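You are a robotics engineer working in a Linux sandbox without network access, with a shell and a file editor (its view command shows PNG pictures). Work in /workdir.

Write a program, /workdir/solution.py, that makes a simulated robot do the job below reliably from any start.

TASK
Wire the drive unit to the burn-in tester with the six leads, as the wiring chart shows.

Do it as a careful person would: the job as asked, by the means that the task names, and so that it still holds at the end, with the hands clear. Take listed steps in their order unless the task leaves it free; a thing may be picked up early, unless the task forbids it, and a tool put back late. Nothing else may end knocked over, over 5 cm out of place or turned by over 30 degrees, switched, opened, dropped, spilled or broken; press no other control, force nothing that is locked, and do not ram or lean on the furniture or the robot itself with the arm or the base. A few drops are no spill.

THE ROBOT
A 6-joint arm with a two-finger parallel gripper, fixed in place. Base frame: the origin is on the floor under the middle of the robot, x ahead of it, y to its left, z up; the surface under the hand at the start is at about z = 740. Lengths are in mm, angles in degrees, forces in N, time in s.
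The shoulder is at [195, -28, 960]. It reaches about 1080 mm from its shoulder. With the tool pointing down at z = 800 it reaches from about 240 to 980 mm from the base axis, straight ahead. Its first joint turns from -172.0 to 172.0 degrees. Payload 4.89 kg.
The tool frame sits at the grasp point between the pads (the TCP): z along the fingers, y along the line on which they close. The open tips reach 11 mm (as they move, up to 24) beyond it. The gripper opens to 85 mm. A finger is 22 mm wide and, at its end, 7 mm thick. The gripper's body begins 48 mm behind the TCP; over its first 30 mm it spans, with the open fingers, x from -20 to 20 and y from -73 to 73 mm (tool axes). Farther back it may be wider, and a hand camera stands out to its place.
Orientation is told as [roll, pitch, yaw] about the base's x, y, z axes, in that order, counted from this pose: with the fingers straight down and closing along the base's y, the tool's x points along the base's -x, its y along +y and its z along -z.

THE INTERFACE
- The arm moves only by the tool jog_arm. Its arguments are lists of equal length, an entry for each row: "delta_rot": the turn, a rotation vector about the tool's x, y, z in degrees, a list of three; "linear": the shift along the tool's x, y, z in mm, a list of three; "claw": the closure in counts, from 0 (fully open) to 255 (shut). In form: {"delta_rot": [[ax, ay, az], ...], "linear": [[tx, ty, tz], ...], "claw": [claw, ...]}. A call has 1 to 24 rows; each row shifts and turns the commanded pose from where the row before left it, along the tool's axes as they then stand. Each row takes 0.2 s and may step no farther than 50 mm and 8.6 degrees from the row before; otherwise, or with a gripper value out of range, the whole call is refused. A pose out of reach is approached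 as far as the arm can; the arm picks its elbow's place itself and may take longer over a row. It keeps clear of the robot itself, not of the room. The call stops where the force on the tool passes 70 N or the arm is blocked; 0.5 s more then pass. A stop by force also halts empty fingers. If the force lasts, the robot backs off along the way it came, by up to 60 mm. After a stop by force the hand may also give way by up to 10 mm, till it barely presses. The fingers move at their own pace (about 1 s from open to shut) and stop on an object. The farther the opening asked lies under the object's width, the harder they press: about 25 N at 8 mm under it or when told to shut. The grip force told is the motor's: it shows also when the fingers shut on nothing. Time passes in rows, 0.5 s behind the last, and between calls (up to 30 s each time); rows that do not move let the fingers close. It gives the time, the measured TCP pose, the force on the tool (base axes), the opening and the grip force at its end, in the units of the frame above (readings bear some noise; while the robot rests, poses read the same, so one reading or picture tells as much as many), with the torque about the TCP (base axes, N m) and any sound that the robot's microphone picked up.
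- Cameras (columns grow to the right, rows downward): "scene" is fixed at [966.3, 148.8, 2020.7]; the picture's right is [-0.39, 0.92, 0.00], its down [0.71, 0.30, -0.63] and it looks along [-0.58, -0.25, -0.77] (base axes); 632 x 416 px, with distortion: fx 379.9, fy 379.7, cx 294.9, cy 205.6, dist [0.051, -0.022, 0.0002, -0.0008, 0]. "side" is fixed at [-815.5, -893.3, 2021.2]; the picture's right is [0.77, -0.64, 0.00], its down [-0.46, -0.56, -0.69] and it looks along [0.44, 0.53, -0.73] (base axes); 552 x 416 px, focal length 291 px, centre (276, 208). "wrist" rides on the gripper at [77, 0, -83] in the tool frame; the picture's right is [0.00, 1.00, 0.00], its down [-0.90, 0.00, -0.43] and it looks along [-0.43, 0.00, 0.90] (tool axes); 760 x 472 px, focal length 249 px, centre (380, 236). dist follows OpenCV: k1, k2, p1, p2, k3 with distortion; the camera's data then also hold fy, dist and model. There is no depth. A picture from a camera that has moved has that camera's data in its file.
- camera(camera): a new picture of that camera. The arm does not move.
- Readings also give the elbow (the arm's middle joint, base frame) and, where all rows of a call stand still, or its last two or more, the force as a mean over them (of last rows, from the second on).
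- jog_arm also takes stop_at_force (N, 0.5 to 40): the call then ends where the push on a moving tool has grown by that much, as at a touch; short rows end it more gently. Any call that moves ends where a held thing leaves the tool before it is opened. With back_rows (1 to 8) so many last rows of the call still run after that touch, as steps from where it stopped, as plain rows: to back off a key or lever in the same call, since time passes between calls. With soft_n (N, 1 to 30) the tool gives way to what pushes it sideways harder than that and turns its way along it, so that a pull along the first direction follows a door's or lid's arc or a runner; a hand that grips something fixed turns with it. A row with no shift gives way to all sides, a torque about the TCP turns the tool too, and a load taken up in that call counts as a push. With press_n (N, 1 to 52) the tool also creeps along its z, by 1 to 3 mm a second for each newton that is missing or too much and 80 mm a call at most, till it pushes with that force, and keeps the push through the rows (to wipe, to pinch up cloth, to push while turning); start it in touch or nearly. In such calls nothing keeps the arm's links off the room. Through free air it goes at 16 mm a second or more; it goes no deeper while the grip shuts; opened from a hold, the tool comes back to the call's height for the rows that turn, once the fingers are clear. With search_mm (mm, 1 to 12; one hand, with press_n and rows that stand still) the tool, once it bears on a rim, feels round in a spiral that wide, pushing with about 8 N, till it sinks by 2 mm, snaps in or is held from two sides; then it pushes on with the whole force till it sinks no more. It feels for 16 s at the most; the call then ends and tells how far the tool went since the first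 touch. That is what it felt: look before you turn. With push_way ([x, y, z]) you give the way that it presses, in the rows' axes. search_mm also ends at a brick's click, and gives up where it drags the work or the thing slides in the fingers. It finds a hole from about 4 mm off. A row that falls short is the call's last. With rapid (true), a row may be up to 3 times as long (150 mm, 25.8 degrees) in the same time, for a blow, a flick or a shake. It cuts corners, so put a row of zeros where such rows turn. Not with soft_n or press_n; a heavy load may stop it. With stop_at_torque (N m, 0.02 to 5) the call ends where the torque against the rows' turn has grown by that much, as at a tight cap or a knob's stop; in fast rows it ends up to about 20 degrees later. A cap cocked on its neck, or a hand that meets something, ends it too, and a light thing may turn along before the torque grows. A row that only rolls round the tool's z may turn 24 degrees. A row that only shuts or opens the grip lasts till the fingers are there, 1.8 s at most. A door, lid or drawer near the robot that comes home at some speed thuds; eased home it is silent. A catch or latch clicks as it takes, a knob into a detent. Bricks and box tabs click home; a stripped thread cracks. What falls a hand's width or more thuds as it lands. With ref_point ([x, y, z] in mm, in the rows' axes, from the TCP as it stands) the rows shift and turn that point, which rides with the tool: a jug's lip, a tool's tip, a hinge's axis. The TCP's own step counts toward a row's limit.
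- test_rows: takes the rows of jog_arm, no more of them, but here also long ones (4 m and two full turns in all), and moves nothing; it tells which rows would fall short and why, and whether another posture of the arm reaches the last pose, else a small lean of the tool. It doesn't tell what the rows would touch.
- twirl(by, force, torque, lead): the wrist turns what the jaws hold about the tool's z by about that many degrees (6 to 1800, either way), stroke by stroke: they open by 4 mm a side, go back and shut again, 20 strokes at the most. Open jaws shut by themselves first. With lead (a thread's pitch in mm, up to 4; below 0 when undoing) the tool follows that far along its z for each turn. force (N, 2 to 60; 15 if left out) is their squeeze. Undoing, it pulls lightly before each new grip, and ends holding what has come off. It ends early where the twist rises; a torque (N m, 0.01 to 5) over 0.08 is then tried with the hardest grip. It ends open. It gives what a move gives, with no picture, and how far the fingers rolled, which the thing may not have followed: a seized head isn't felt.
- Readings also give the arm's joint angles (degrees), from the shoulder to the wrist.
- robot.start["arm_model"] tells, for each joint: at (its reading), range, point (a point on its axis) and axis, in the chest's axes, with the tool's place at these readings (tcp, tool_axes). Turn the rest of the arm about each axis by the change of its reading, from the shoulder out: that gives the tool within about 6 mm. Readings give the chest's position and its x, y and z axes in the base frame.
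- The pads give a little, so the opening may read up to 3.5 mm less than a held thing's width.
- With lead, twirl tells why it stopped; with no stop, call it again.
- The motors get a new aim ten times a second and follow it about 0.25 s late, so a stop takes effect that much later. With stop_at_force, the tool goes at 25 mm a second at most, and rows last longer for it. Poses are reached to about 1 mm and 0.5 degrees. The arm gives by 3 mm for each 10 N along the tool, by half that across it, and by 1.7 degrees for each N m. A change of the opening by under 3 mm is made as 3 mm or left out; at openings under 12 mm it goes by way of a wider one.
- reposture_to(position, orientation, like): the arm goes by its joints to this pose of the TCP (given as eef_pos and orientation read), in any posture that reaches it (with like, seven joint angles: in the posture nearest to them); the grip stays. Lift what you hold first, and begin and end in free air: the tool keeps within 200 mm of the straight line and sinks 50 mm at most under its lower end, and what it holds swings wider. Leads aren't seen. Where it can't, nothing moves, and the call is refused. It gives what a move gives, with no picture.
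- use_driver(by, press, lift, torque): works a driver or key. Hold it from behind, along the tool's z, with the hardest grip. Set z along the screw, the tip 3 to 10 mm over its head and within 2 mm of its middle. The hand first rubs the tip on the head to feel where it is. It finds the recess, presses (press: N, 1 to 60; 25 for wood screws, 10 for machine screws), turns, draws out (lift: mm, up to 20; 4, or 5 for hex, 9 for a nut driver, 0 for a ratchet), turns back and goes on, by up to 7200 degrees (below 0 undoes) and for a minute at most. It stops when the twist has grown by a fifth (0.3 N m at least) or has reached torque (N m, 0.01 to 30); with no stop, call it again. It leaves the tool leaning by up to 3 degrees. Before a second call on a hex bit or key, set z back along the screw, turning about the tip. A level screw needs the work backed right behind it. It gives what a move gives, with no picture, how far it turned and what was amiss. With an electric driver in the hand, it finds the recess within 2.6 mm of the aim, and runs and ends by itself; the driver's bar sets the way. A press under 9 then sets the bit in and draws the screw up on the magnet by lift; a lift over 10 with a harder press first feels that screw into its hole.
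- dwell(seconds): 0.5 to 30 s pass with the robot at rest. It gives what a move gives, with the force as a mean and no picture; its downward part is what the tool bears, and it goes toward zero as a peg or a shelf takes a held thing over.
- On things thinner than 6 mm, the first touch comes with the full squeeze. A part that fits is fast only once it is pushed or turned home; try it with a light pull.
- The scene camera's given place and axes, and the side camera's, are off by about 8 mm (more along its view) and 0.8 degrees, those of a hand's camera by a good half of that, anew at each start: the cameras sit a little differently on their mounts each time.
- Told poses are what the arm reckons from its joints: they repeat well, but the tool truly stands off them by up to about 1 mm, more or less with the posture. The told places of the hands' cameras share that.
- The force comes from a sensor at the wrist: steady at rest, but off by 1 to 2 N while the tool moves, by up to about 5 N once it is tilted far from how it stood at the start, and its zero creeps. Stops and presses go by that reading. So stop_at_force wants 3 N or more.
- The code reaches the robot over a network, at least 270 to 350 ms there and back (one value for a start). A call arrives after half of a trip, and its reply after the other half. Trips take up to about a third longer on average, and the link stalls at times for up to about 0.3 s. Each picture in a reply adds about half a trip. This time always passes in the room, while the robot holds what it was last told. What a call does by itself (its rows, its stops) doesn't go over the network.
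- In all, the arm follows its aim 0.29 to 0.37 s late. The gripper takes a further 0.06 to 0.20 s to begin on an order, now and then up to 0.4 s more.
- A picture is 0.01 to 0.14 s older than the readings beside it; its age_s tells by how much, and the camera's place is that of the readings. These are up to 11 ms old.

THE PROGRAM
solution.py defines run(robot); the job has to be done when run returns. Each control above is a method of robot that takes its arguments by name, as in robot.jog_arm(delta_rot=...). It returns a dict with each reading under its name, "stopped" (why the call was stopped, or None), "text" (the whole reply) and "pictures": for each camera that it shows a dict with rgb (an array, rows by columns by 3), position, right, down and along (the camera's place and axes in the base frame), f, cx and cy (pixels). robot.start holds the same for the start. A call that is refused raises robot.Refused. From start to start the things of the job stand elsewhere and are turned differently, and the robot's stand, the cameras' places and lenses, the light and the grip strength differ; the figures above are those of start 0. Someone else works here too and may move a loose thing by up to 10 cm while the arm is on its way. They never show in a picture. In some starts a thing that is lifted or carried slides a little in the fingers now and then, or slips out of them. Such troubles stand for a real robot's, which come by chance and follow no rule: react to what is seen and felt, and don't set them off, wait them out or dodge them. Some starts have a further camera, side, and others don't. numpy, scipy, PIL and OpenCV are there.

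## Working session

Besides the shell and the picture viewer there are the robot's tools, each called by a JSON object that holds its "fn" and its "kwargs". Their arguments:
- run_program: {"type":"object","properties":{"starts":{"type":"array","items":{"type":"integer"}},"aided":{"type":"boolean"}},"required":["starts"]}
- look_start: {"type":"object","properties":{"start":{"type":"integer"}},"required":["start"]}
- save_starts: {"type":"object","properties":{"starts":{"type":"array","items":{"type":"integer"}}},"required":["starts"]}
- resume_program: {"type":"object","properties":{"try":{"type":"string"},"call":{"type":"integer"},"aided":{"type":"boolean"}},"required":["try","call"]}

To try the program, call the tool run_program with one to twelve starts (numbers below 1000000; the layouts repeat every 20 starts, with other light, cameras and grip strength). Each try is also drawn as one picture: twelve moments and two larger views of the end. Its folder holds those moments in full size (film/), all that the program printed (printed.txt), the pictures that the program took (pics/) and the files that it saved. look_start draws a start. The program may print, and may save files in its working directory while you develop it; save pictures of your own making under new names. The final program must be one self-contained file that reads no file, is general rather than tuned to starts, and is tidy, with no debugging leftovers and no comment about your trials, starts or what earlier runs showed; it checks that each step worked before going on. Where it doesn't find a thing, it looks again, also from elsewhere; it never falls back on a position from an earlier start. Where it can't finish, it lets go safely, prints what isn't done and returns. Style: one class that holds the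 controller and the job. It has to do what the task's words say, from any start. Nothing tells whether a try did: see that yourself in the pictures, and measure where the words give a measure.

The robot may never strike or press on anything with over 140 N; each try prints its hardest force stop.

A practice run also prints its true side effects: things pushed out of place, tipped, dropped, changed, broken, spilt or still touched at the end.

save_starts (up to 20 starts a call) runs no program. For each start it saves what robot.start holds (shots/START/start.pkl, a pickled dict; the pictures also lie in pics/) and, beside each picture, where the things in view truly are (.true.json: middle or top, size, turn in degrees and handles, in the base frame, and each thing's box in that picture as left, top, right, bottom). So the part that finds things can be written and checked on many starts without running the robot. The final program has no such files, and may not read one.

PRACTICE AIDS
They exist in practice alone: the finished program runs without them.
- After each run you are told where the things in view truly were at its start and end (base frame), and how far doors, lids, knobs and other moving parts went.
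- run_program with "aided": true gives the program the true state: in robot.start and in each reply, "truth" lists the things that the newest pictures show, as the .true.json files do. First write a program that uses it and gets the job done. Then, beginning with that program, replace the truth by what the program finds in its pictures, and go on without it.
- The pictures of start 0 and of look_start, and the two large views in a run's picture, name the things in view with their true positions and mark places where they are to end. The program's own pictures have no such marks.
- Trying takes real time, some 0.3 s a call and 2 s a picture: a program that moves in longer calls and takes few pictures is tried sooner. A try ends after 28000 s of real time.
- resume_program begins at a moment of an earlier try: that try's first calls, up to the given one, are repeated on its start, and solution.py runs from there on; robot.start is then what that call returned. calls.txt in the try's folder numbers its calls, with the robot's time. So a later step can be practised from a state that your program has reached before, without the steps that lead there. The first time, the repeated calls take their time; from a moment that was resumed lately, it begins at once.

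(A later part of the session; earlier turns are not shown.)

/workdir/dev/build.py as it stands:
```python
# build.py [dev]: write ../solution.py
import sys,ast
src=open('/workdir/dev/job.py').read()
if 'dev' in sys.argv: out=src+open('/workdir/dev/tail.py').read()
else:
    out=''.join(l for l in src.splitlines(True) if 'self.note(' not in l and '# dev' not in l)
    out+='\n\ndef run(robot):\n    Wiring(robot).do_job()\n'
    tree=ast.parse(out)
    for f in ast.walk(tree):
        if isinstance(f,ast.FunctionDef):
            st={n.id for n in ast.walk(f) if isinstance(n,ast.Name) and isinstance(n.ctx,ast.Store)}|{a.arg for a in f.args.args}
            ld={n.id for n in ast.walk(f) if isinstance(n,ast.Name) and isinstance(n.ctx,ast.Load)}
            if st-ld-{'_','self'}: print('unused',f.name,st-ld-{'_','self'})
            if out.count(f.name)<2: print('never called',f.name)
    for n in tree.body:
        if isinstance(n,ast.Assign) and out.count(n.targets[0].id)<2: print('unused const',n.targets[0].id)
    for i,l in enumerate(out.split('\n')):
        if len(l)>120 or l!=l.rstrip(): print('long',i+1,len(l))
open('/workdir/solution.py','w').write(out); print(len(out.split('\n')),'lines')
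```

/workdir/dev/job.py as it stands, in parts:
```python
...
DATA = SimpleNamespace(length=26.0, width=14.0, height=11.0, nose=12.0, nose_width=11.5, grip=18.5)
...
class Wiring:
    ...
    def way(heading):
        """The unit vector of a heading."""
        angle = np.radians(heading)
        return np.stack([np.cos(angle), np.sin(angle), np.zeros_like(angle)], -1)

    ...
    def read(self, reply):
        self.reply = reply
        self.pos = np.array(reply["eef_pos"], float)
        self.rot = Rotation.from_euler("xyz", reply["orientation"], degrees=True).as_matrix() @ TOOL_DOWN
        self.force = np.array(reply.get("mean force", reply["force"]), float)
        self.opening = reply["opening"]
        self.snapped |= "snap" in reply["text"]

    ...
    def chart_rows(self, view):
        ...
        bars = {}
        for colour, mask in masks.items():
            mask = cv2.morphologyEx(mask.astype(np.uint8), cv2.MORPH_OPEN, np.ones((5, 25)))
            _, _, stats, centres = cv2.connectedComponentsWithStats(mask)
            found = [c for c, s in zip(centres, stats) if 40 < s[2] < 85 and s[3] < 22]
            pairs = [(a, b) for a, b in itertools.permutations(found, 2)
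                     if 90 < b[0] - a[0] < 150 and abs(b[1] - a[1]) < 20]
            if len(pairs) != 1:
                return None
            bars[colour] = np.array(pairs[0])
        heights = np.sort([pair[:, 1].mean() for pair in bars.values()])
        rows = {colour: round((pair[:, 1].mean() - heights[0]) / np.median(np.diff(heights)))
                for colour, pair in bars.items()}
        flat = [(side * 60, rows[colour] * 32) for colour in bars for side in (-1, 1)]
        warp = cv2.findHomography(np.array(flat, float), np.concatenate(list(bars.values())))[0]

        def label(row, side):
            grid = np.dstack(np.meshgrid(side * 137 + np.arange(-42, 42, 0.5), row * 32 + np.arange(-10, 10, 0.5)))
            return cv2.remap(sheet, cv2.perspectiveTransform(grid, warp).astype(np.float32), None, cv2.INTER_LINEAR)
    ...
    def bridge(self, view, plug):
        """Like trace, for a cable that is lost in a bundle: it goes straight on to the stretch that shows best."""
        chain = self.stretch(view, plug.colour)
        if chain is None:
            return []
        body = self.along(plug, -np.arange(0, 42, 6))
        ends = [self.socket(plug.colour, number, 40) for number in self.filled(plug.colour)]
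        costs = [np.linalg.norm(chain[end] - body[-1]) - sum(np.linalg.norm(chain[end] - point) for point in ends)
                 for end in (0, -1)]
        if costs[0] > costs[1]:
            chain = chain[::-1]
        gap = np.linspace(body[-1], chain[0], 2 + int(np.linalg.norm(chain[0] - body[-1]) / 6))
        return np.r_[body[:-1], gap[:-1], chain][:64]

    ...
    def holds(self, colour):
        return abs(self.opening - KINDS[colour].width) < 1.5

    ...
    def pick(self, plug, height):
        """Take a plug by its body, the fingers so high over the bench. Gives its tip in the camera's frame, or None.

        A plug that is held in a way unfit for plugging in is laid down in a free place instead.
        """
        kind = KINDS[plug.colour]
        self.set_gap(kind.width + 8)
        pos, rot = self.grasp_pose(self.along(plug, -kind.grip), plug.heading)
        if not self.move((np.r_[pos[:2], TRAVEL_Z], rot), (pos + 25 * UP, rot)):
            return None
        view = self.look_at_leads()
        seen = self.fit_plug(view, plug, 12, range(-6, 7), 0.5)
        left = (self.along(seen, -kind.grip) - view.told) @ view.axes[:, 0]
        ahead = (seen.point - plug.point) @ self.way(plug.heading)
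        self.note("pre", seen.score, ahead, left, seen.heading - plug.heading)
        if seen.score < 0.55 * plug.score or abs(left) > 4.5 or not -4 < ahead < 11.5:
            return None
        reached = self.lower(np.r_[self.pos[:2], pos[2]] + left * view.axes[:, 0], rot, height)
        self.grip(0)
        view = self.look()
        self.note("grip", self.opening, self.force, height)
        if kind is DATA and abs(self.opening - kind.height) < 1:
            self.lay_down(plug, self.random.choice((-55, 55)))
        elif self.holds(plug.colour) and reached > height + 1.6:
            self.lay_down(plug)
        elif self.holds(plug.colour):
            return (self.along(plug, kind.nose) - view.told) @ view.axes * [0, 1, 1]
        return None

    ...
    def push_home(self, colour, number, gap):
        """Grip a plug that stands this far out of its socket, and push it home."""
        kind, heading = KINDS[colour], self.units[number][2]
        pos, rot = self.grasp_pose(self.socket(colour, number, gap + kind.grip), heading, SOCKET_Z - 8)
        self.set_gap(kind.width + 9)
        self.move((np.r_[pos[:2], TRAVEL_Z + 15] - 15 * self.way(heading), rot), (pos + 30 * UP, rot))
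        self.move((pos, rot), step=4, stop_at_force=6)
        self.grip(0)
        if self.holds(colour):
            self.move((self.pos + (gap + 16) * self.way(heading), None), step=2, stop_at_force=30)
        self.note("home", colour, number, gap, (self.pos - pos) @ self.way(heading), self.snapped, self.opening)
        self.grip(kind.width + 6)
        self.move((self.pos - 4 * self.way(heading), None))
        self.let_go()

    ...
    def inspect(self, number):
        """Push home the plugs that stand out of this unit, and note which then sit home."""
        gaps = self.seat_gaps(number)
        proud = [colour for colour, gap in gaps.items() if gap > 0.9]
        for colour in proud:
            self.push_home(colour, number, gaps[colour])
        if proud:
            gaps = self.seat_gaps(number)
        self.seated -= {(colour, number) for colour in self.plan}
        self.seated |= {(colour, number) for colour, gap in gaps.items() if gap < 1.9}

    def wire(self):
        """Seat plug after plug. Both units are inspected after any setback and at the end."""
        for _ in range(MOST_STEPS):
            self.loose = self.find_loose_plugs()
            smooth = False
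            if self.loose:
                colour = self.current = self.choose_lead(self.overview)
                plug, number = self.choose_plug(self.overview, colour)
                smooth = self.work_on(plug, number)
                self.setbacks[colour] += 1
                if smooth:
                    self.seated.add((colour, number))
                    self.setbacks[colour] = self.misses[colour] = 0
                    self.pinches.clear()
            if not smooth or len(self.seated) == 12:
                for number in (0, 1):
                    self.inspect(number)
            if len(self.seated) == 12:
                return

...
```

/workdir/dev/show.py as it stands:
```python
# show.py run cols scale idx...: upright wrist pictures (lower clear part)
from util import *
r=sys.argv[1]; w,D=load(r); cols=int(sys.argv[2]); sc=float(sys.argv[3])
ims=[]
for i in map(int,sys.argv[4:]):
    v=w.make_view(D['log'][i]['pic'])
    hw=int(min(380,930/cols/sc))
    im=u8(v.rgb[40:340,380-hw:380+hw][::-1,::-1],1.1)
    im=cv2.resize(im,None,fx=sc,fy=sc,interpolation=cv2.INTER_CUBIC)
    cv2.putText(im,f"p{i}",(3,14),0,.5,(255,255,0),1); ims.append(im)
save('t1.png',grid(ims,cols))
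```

View /workdir/pics/t2.png

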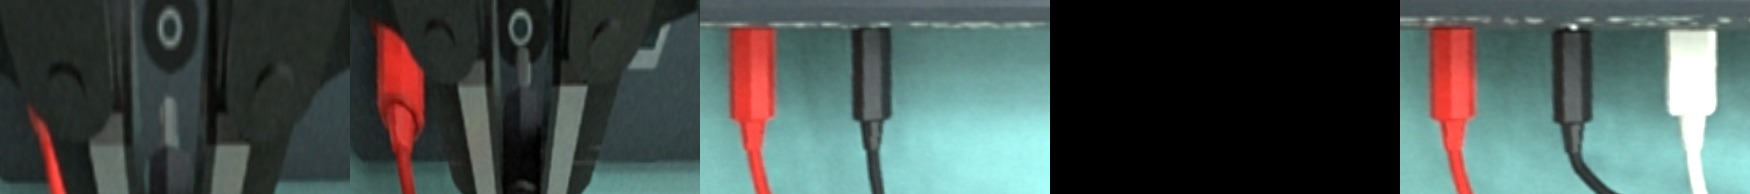

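View /workdir/pics/t1.png

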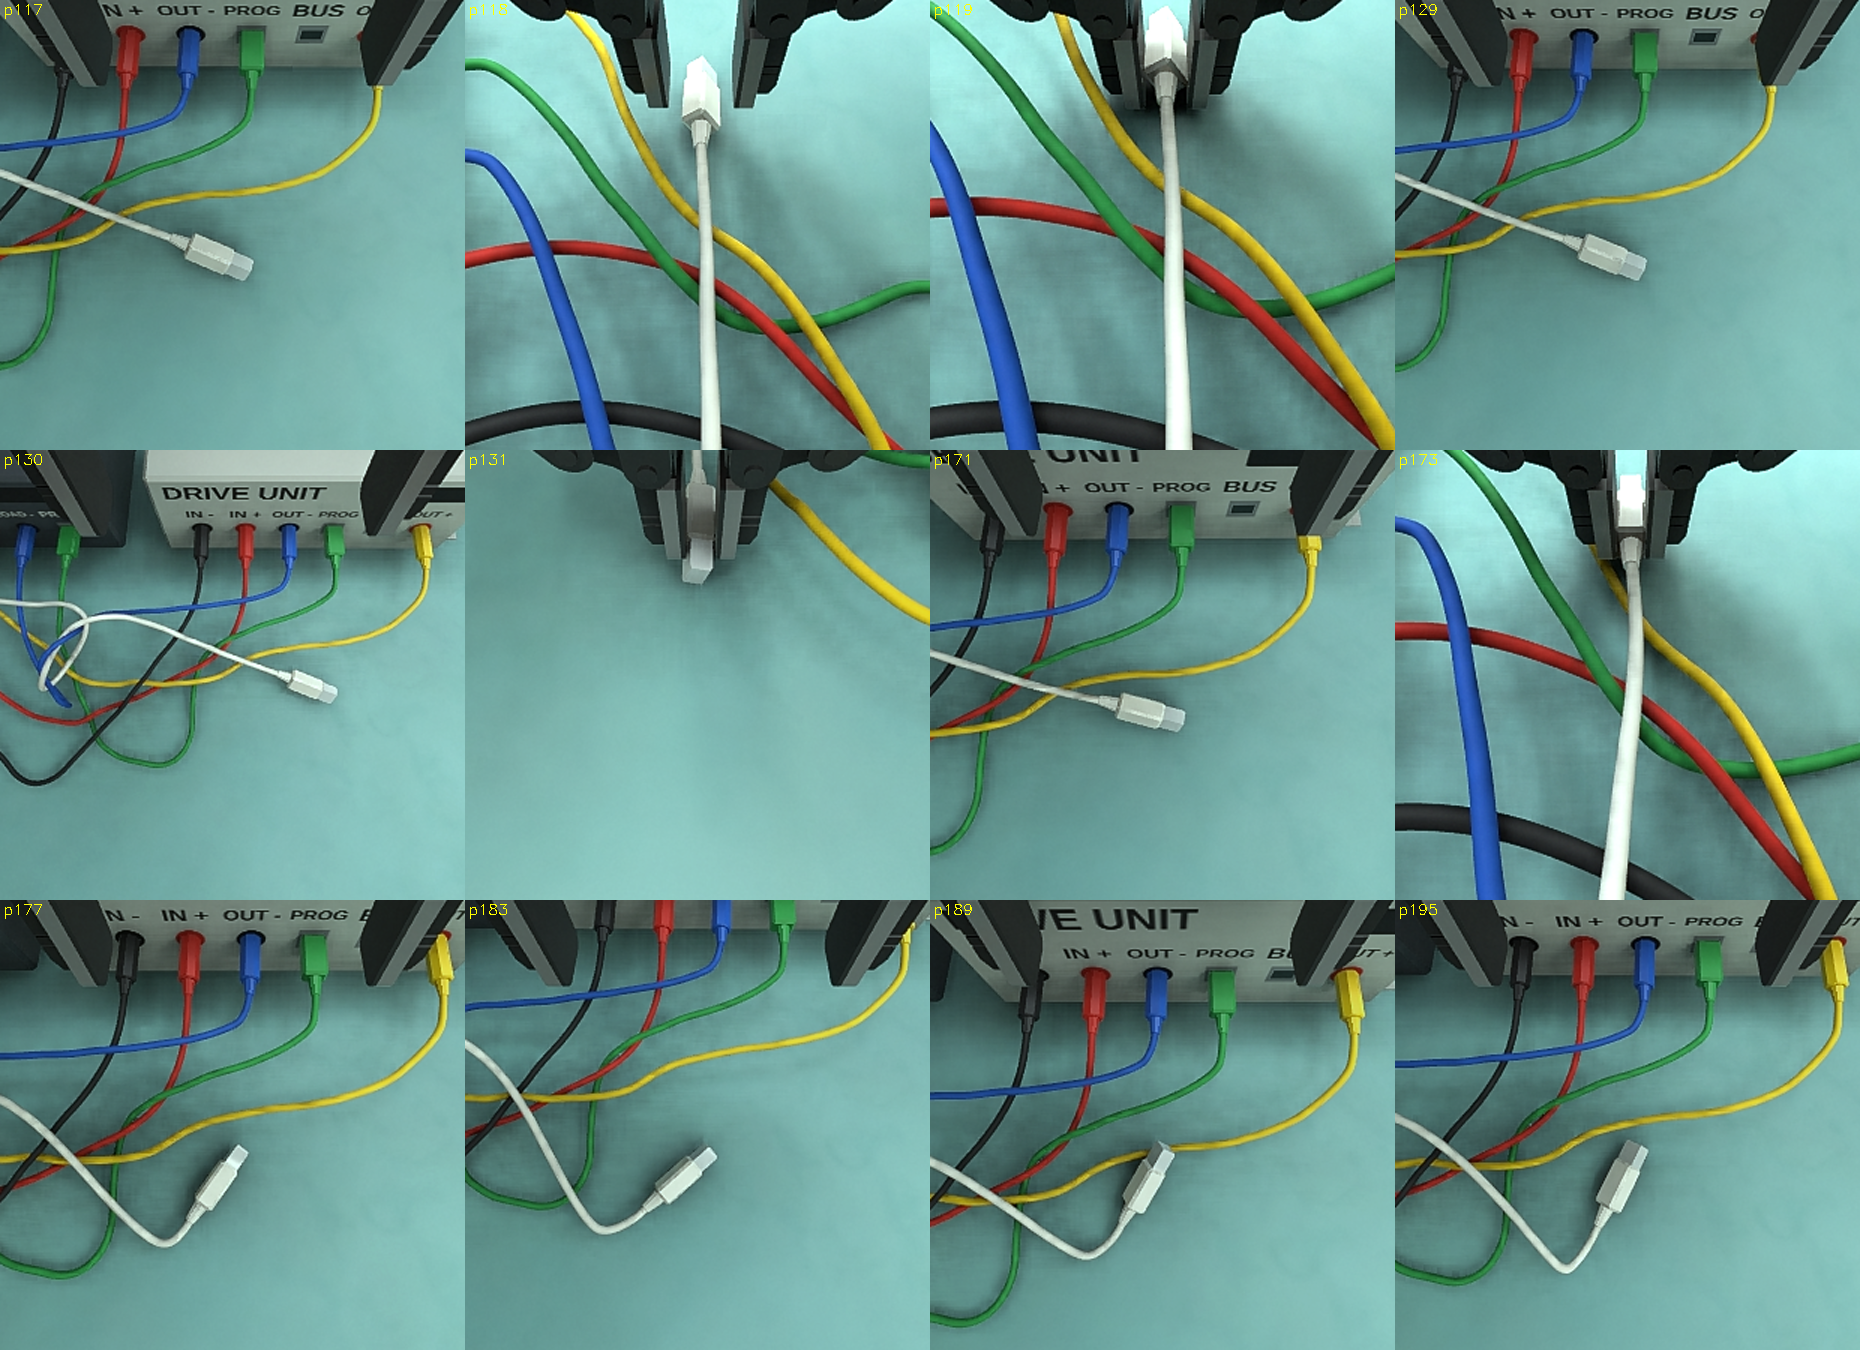

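```bash
cd /workdir/dev && grep -v " seat " ../runs/018_start309/notes.txt | awk '$1+0>940 && $1+0<1290' | cut -c1-180 | head -70; python3 t7.py 018_start309:130:white 018_start309:142:white 018_start309:154:white 018_start309:166:white
```

```text
946s p117 c433 plug [white [314.4 -603.7 745.5] -157.0 0.69] 1 [[white [316.5 -601.0 745.5] -156.0 0.85]]
946s p117 c433 blocked 0.00 0.00 True
951s p118 c435 pre 0.69 7.0 0.13 1.00
956s p118 c437 down [0.25 0.32 -0.40] [-0.20 -0.30 1.00]
958s p119 c439 grip 16.7 [-0.22 -0.43 0.92] 0.00
982s p123 c450 plug [white [314.9 -603.6 745.5] -157.0 0.71] 1 [[white [316.8 -601.7 745.5] -155.0 0.84]]
982s p123 c450 blocked 0.00 0.00 True
987s p124 c452 pre 0.70 7.0 0.72 0.00
992s p124 c454 down [0.10 -0.05 -0.49] [-0.50 0.10 0.10]
994s p125 c456 grip 16.7 [-0.41 0.23 0.77] 0.00
1016s p129 c467 plug [white [315.3 -604.8 745.5] -156.0 0.73] 1 [[white [318.0 -602.5 745.5] -154.0 0.84]]
1018s p130 c469 draw [white [318.0 -602.5 745.5] -154.0 0.84] [1.50 [322.8 -603.1 745.5] 30.7 [292.8 -603.1 745.5] 12.0]
1030s p130 c472 down [-0.19 0.35 8.6] [-0.10 0.10 -0.50]
1032s p130 c473 pinch 11.5
1054s p135 c485 plug [white [319.1 -607.2 745.5] -153.0 0.71] 1 [[white [320.3 -604.5 745.5] -152.0 0.85]]
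1054s p135 c485 blocked 0.00 0.00 True
1060s p136 c487 pre 0.70 6.5 1.41 0.00
1065s p136 c489 down [0.53 -0.36 -0.39] [-0.50 0.00 0.60]
1066s p137 c491 grip 16.7 [-0.17 0.04 0.76] 0.00
1088s p141 c502 plug [white [320.0 -607.6 745.5] -154.0 0.74] 1 [[white [321.4 -605.3 745.5] -153.0 0.83]]
1091s p142 c504 draw [white [321.4 -605.3 745.5] -153.0 0.83] [3.58 [344.1 -594.7 745.5] 31.5 [308.7 -559.3 745.5] -50.0]
1104s p142 c507 down [0.09 -0.15 7.8] [-0.10 -0.30 0.10]
1106s p142 c508 pinch 11.5
1130s p147 c520 plug [white [320.8 -611.0 745.5] -152.0 0.70] 1 [[white [323.2 -608.3 745.5] -151.0 0.86]]
1130s p147 c520 blocked 0.00 0.00 True
1135s p148 c522 pre 0.71 6.5 0.74 1.00
1140s p148 c524 down [0.24 -0.85 1.80] [-0.30 0.90 0.60]
1142s p149 c526 grip 16.7 [-0.32 0.69 -0.06] 0.00
1165s p153 c537 plug [white [322.9 -610.7 745.5] -153.0 0.73] 1 [[white [324.9 -608.3 745.5] -151.0 0.84]]
1169s p154 c539 draw [white [324.9 -608.3 745.5] -151.0 0.84] [2.86 [317.7 -617.5 745.5] -18.1 [275.3 -575.1 745.5] -87.4]
1177s p154 c541 down [-0.04 0.24 15.4] [0.20 -0.60 0.30]
1179s p154 c542 pinch 0.00
1200s p159 c554 plug [white [322.9 -610.6 745.5] -153.0 0.72] 1 [[white [324.8 -608.3 745.5] -151.0 0.84]]
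1200s p159 c554 blocked 0.00 0.00 True
1206s p160 c556 pre 0.71 7.5 -0.42 0.00
1210s p160 c558 down [0.21 -0.77 0.01] [0.00 -0.10 -0.40]
1212s p161 c560 grip 16.7 [0.11 0.22 -0.25] 4.30
1236s p165 c571 plug [white [323.8 -611.2 745.5] -153.0 0.73] 1 [[white [325.0 -609.4 745.5] -151.0 0.84]]
1240s p166 c573 draw [white [325.0 -609.4 745.5] -151.0 0.84] [19.8 [337.9 -604.3 745.5] 33.6 [279.9 -588.8 745.5] -9.6]
1251s p166 c576 down [0.43 0.71 8.3] [-0.20 -0.90 -0.90]
1252s p166 c577 pinch 11.5
1274s p171 c589 plug [white [325.7 -614.5 745.5] -149.0 0.70] 1 [[white [326.9 -611.9 745.5] -148.0 0.88]]
1274s p171 c589 blocked 0.00 0.00 True
1280s p172 c591 pre 0.71 6.0 0.80 1.00
1284s p172 c593 down [-0.13 0.38 0.70] [-0.10 0.20 -0.20]
1286s p173 c595 grip 11.2 [-0.24 -0.01 -0.06] 4.30
1286s p173 c595 lay down white [322.2 -556.8 765.5] 1.32 55
018_start309 130 white [0.78] False [(64, np.float64(1.6)), (52, np.float64(22.6))] 4.1
018_start309 142 white [0.79] False [(64, np.float64(1.7)), (52, np.float64(23.2))] 4.1
018_start309 154 white [0.77] False [(64, np.float64(3.1)), (52, np.float64(29.4))] 3.8
018_start309 166 white [0.77] False [(64, np.float64(3.7)), (52, np.float64(34.8))] 3.9
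```

View /workdir/pics/t1.png

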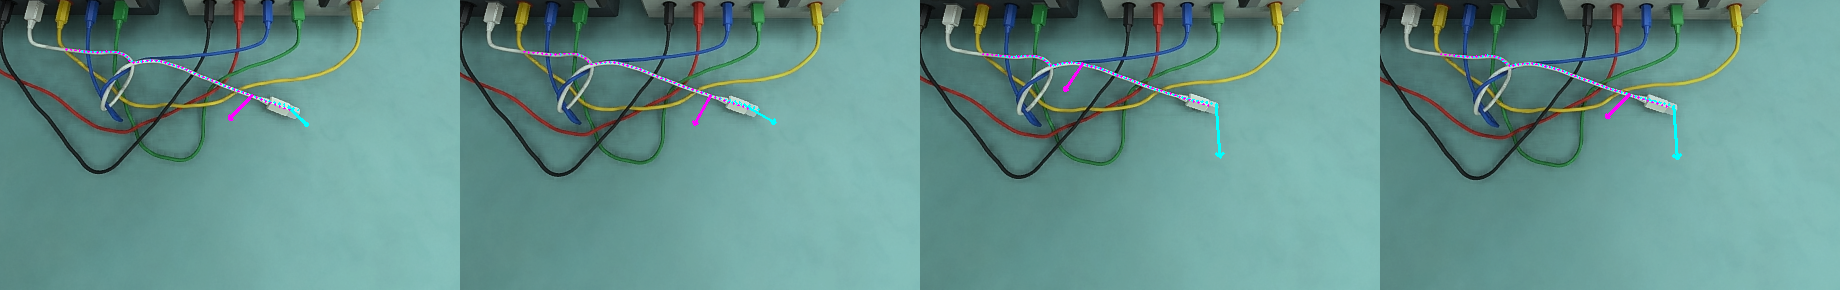

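```bash
cd /workdir/dev && python3 show.py 018_start302 4 1.25 83 89 95 101 113 119 125 131 137 143 157 175 181 187 192 193; grep -v " seat " ../runs/018_start302/notes.txt | awk '$1+0>600' | grep " draw " | cut -c1-150
```

```text
616s p83 c309 draw [yellow [532.7 -379.4 746.0] 2.00 0.71] [19.2 [413.4 -389.2 746.0] 15.5 [353.4 -285.3 746.0] -51.4]
656s p89 c330 draw [yellow [530.2 -376.5 746.0] -0.00 0.50] [4.41 [398.7 -377.2 746.0] 13.5 [292.4 -348.7 746.0] -5.6]
694s p95 c351 draw [yellow [505.3 -365.8 746.0] 32.0 0.51] [16.1 [414.1 -459.1 746.0] 50.0 [399.1 -485.1 746.0] 57.5]
830s p113 c418 draw [yellow [533.2 -373.2 746.0] 13.0 0.70] [21.6 [391.6 -393.1 746.0] 25.0 [358.0 -267.6 746.0] -62.0]
872s p119 c439 draw [yellow [530.6 -378.1 746.0] 11.0 0.90] [25.0 [397.5 -462.0 746.0] -119.5 [397.5 -502.0 746.0] -98.5]
916s p125 c460 draw [yellow [520.6 -376.2 746.0] 13.0 0.90] [35.5 [462.0 -389.1 746.0] 13.0 [438.7 -302.2 746.0] -69.3]
953s p131 c478 draw [yellow [520.7 -382.4 746.0] 11.0 0.91] [32.2 [367.7 -428.8 746.0] -101.5 [337.7 -428.8 746.0] -138.3]
1003s p137 c499 draw [yellow [503.1 -394.2 746.0] 14.0 0.91] [35.3 [444.8 -408.1 746.0] 11.0 [418.9 -311.5 746.0] -73.5]
1038s p143 c517 draw [yellow [504.1 -394.0 746.0] 14.0 0.90] [41.0 [344.7 -430.1 746.0] -110.6 [304.7 -430.1 746.0] -139.5]
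1162s p157 c576 draw [yellow [447.4 -450.8 746.0] 4.00 0.78] [36.1 [420.6 -456.1 746.0] 4.50 [335.6 -308.9 746.0] -64.3]
1302s p175 c642 draw [yellow [454.1 -459.7 746.0] 16.0 0.66] [7.6 [408.5 -473.4 746.0] -6.9 [400.7 -502.3 746.0] 34.9]
1340s p181 c663 draw [yellow [454.0 -464.7 746.0] 6.0 0.88] [39.0 [443.1 -469.6 746.0] 10.5 [391.1 -499.6 746.0] 11.5]
1374s p187 c681 draw [yellow [453.9 -464.7 746.0] 7.0 0.88] [46.5 [384.5 -419.5 746.0] 9.0 [436.3 -226.3 746.0] -74.9]
```

View /workdir/pics/t1.png

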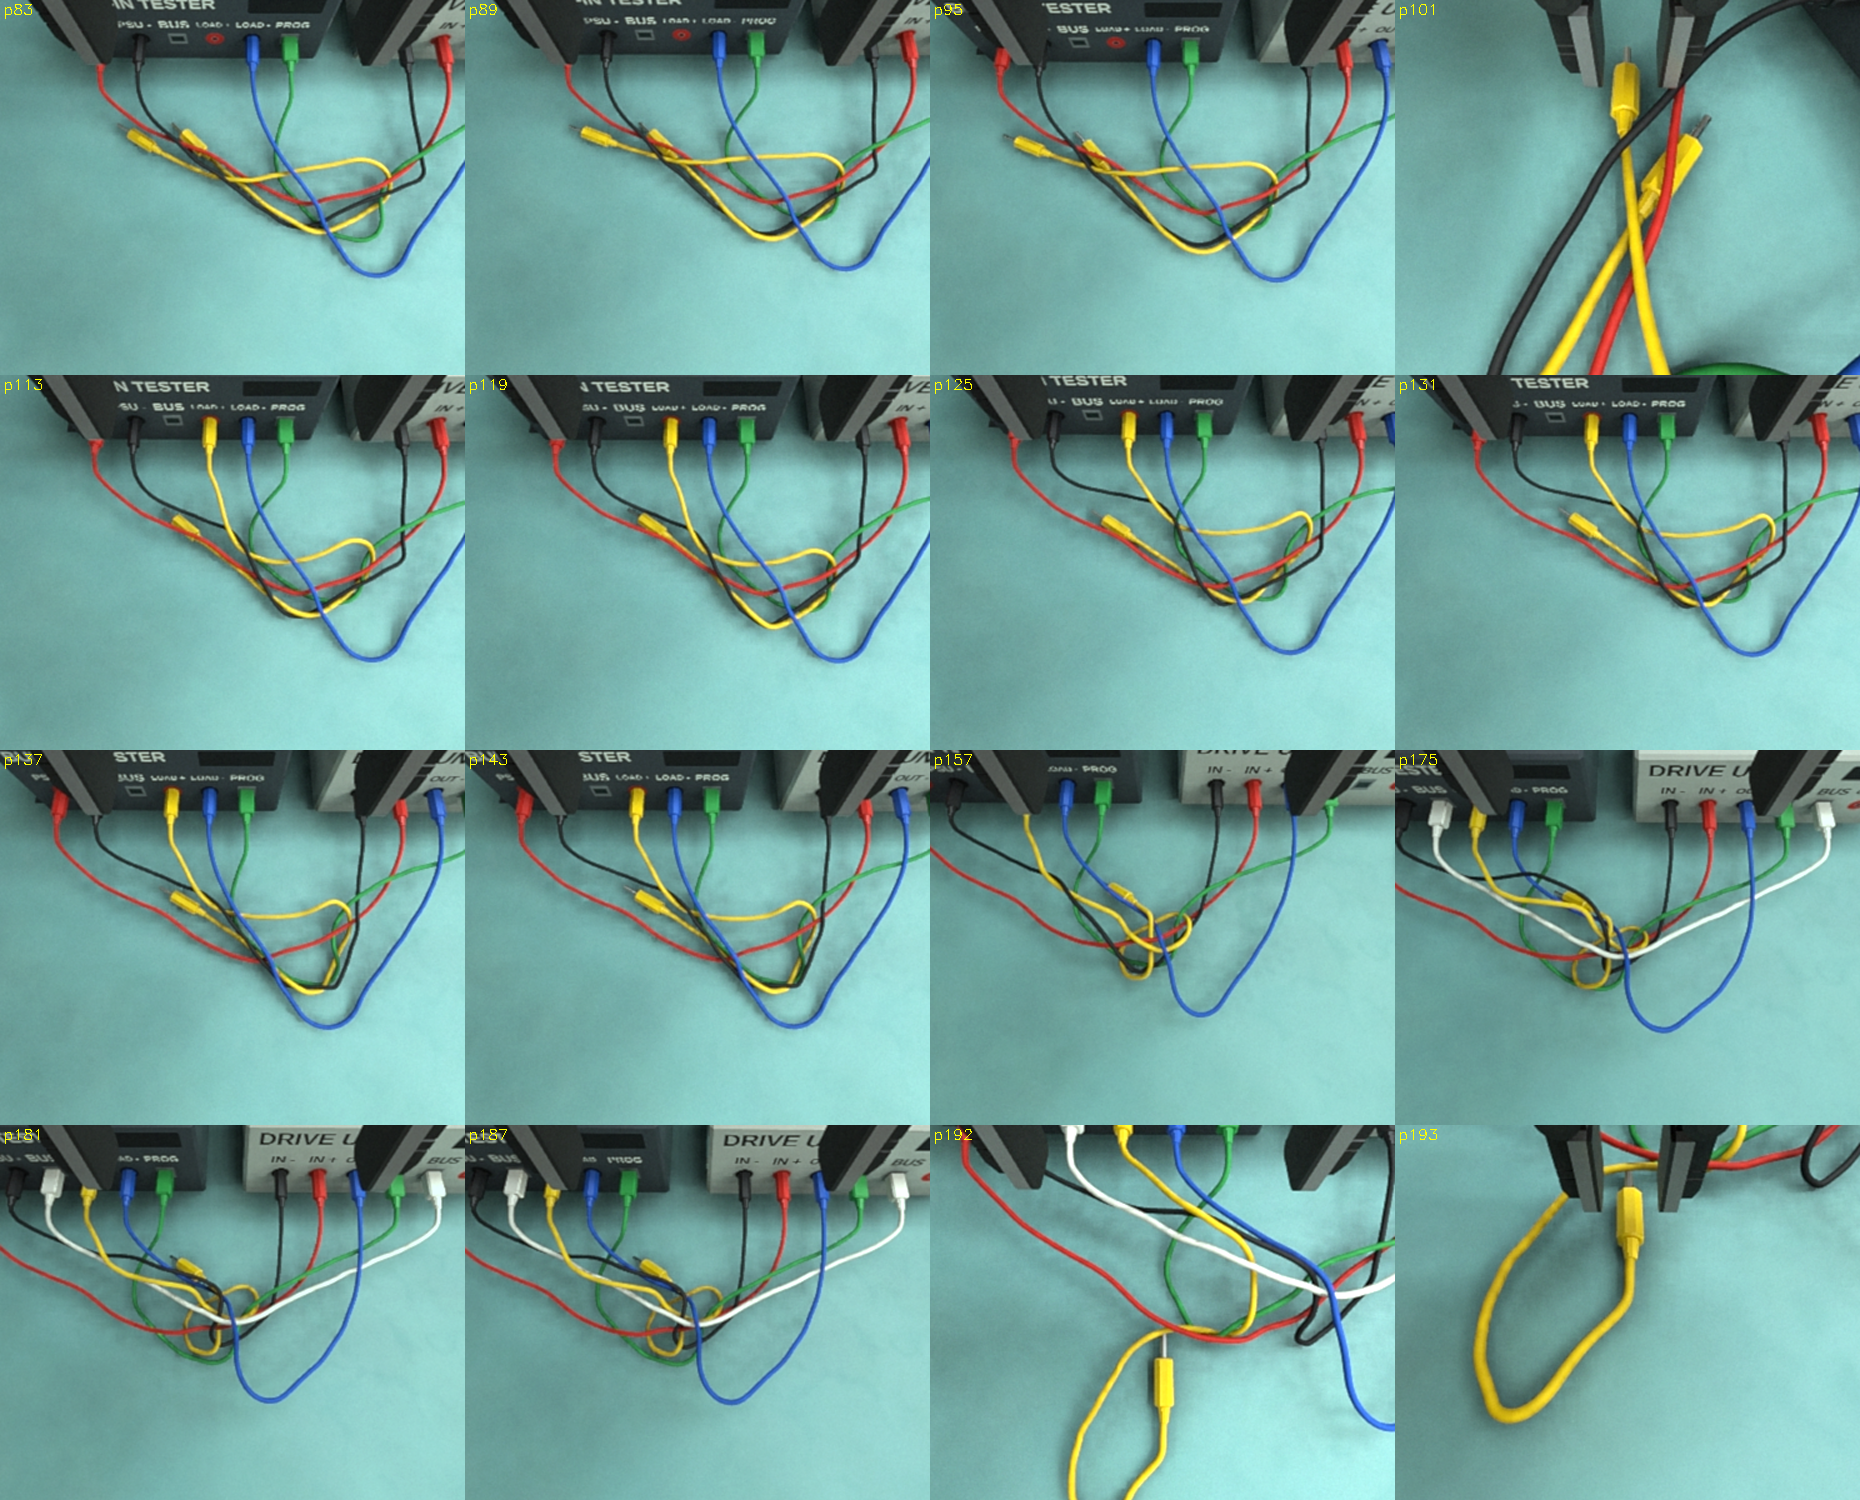

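```bash
cd /workdir/dev && python3 - <<'EOF'
s=open('job.py').read()
def rep(a,b):
    global s
    assert s.count(a)==1,(s.count(a),a)
    s=s.replace(a,b)
rep('''        gap = np.linspace(body[-1], chain[0],''','''        chain = chain[np.linalg.norm(chain[:16] - body[-1], axis=1).argmin():]
        gap = np.linspace(body[-1], chain[0],''')
rep('''        if kind is DATA and abs(self.opening - kind.height) < 1:
''','''        if kind is DATA and kind.height - 1 < self.opening < kind.width + 3 and not self.holds(plug.colour):
''')
rep('''        A plug that is held in a way unfit for plugging in is laid down in a free place instead.
''','''        A plug that is held too high, or a flat one that is held on its edge, is laid down in a free place instead.
''')
rep('''            return None
        return rear - kind.length
''','''            return None
        return rear - kind.length + 0.4 * (colour == "black")  # a dark body looks a little shorter than it is
''')
rep('if gap > 0.9]','if gap > 0.8]')
rep('(gap + 16) * self.way(heading)','(gap + 22) * self.way(heading)')
rep('''        """Push home the plugs that stand out of this unit, and note which then sit home."""''','''        """Push home the plugs that stand out of this unit, and note which then sit home. True if any was pushed."""''')
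rep('''if gap < 1.9}
''','''if gap < 1.9}
        return bool(proud)
''')
rep('''                for number in (0, 1):
                    self.inspect(number)
''','''                self.inspect(0)
                if self.inspect(1):
                    self.inspect(0)
''')
open('job.py','w').write(s)
EOF
python3 t7.py 018_start309:130:white 018_start309:142:white 018_start302:157:yellow 018_start302:181:yellow 015_start117:88:red 015_start117:102:red 015_start115:52:yellow 015_start111:72:blue; python3 build.py; cat ../solution.py | sed -n 55,140p
```

```text
018_start309 130 white [0.78] False [(63, np.float64(17.8)), (52, np.float64(22.6))] 3.7
018_start309 142 white [0.79] False [(63, np.float64(16.9)), (52, np.float64(23.2))] 3.3
018_start302 157 yellow [0.51] False [(58, np.float64(16.9)), (41, np.float64(24.1))] 4.2
018_start302 181 yellow [0.67] False [(64, np.float64(48.9)), (41, np.float64(50.6))] 3.9
015_start117 88 red [0.55] False [(32, np.float64(35.4)), (31, np.float64(44.1))] 2.4
015_start117 102 red [0.51] False [(51, np.float64(38.4)), (11, np.float64(85.7))] 2.4
015_start115 52 yellow [0.65, 0.63] False [(64, np.float64(2.6)), (52, np.float64(13.3))] 4.3
015_start111 72 blue [0.81] False [(28, np.float64(27.0)), (52, np.float64(4.2))] 3.4
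never called run
never called __init__
1113 lines
    def __init__(self, robot):
        self.robot = robot
        self.claw = 0
        self.snapped = False  # whether a plug has been heard to snap in
        self.pull = np.zeros(3)  # the force of the last snag
        self.eye = np.zeros(6)  # the camera's shift and turn from its told pose
        self.heading = self.edge = 0.0  # the way from the bench's front edge to the units, and that edge's distance
        self.units = []  # left and right: x, y, heading and z of the middle of the row of sockets
        self.sightings = []  # sockets in pictures, to calibrate by
        self.words = []  # for each unit, the labels over its sockets
        self.plan = {}  # colour: its socket's index on each unit
        self.seated = set()  # (colour, unit number)
        self.overview = None
        self.loose = {}  # colour: its plugs on the bench
        self.current = None  # the colour in work
        self.setbacks = Counter()  # by colour, the steps since a plug last went in
        self.misses = Counter()  # by colour, the grasps that came to nothing
        self.pinches = []  # places where a cable has been pinched since a plug last went in
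        self.random = np.random.default_rng(0)
        arm = robot.start["arm_model"]
        self.pivot = np.array(arm["point"][0]) * [1, 1, 0]
        self.arm_offset = (np.array(arm["point"][6]) - self.pivot) @ arm["axis"][1]
        self.read(robot.start)

    # ------------------------------------------------------------ geometry
    @staticmethod
    def way(heading):
        """The unit vector of a heading."""
        angle = np.radians(heading)
        return np.stack([np.cos(angle), np.sin(angle), np.zeros_like(angle)], -1)

    def bearing(self, vector):
        """The heading of a vector, within half a turn of the way that the units face."""
        return (np.degrees(np.arctan2(vector[..., 1], vector[..., 0])) - self.heading + 180) % 360 - 180 + self.heading

    @staticmethod
    def attitude(heading, tilt=0.0, roll=0.0):
        """The tool's axes with the camera behind, the fingers down and leaning by the tilt toward the heading."""
        return Rotation.from_euler("ZXY", [heading, roll, -tilt], degrees=True).as_matrix() @ TOOL_DOWN

    @staticmethod
    def ramp(values, none, full):
        return np.clip((values - none) / (full - none), 0, 1)

    def spot(self, ahead, left, z):
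        """A point in the bench's directions, counted from the robot's base."""
        return ahead * self.way(self.heading) + left * self.way(self.heading + 90) + z * UP

    def panel_point(self, unit, right, up=0.0, out=0.0):
        """A point counted from the middle of a unit's row of sockets."""
        x, y, heading, z = unit
        right, up, out = (np.asarray(a, float)[..., None] for a in (right, up, out))
        return np.array([x, y, z]) + right * self.way(heading - 90) + up * UP - out * self.way(heading)

    # ------------------------------------------------------------ motion
    def read(self, reply):
        self.reply = reply
        self.pos = np.array(reply["eef_pos"], float)
        self.rot = Rotation.from_euler("xyz", reply["orientation"], degrees=True).as_matrix() @ TOOL_DOWN
        self.force = np.array(reply.get("mean force", reply["force"]), float)
        self.opening = reply["opening"]
        self.snapped |= "snap" in reply["text"]

    def move(self, *legs, step=45.0, rest=0, **options):
        """Go through the (place, attitude) legs in straight lines. True if the tool got to the end."""
        pos, rot = self.pos, self.rot
        rows = []
        for goal, goal_rot in legs:
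            turn = np.zeros(3) if goal_rot is None else Rotation.from_matrix(rot.T @ goal_rot).as_rotvec(degrees=True)
            count = int(np.ceil(max(np.linalg.norm(goal - pos) / step, np.linalg.norm(turn) / 8.4, 1)))
            shift = (goal - pos) / count
            for _ in range(count):
                linear = rot.T @ shift
                pos, rot = pos + shift, rot @ Rotation.from_rotvec(turn / count, degrees=True).as_matrix()
                rows.append((linear.tolist(), (turn / count).tolist(), pos))
        rows += [([0, 0, 0], [0, 0, 0], pos)] * rest
        while rows:
            batch, rows = rows[:24], rows[24:]
            self.read(self.robot.jog_arm(linear=[r[0] for r in batch], delta_rot=[r[1] for r in batch],
                                         claw=[self.claw] * len(batch), **options))
            if self.reply["stopped"] or np.linalg.norm(self.pos - batch[-1][2]) > 15:
                return False
        return True

    def ease(self, *legs, limit=6.0, step=20.0):
        """Go through the legs slowly. Where something resists with this force, back off a little and give False."""
```

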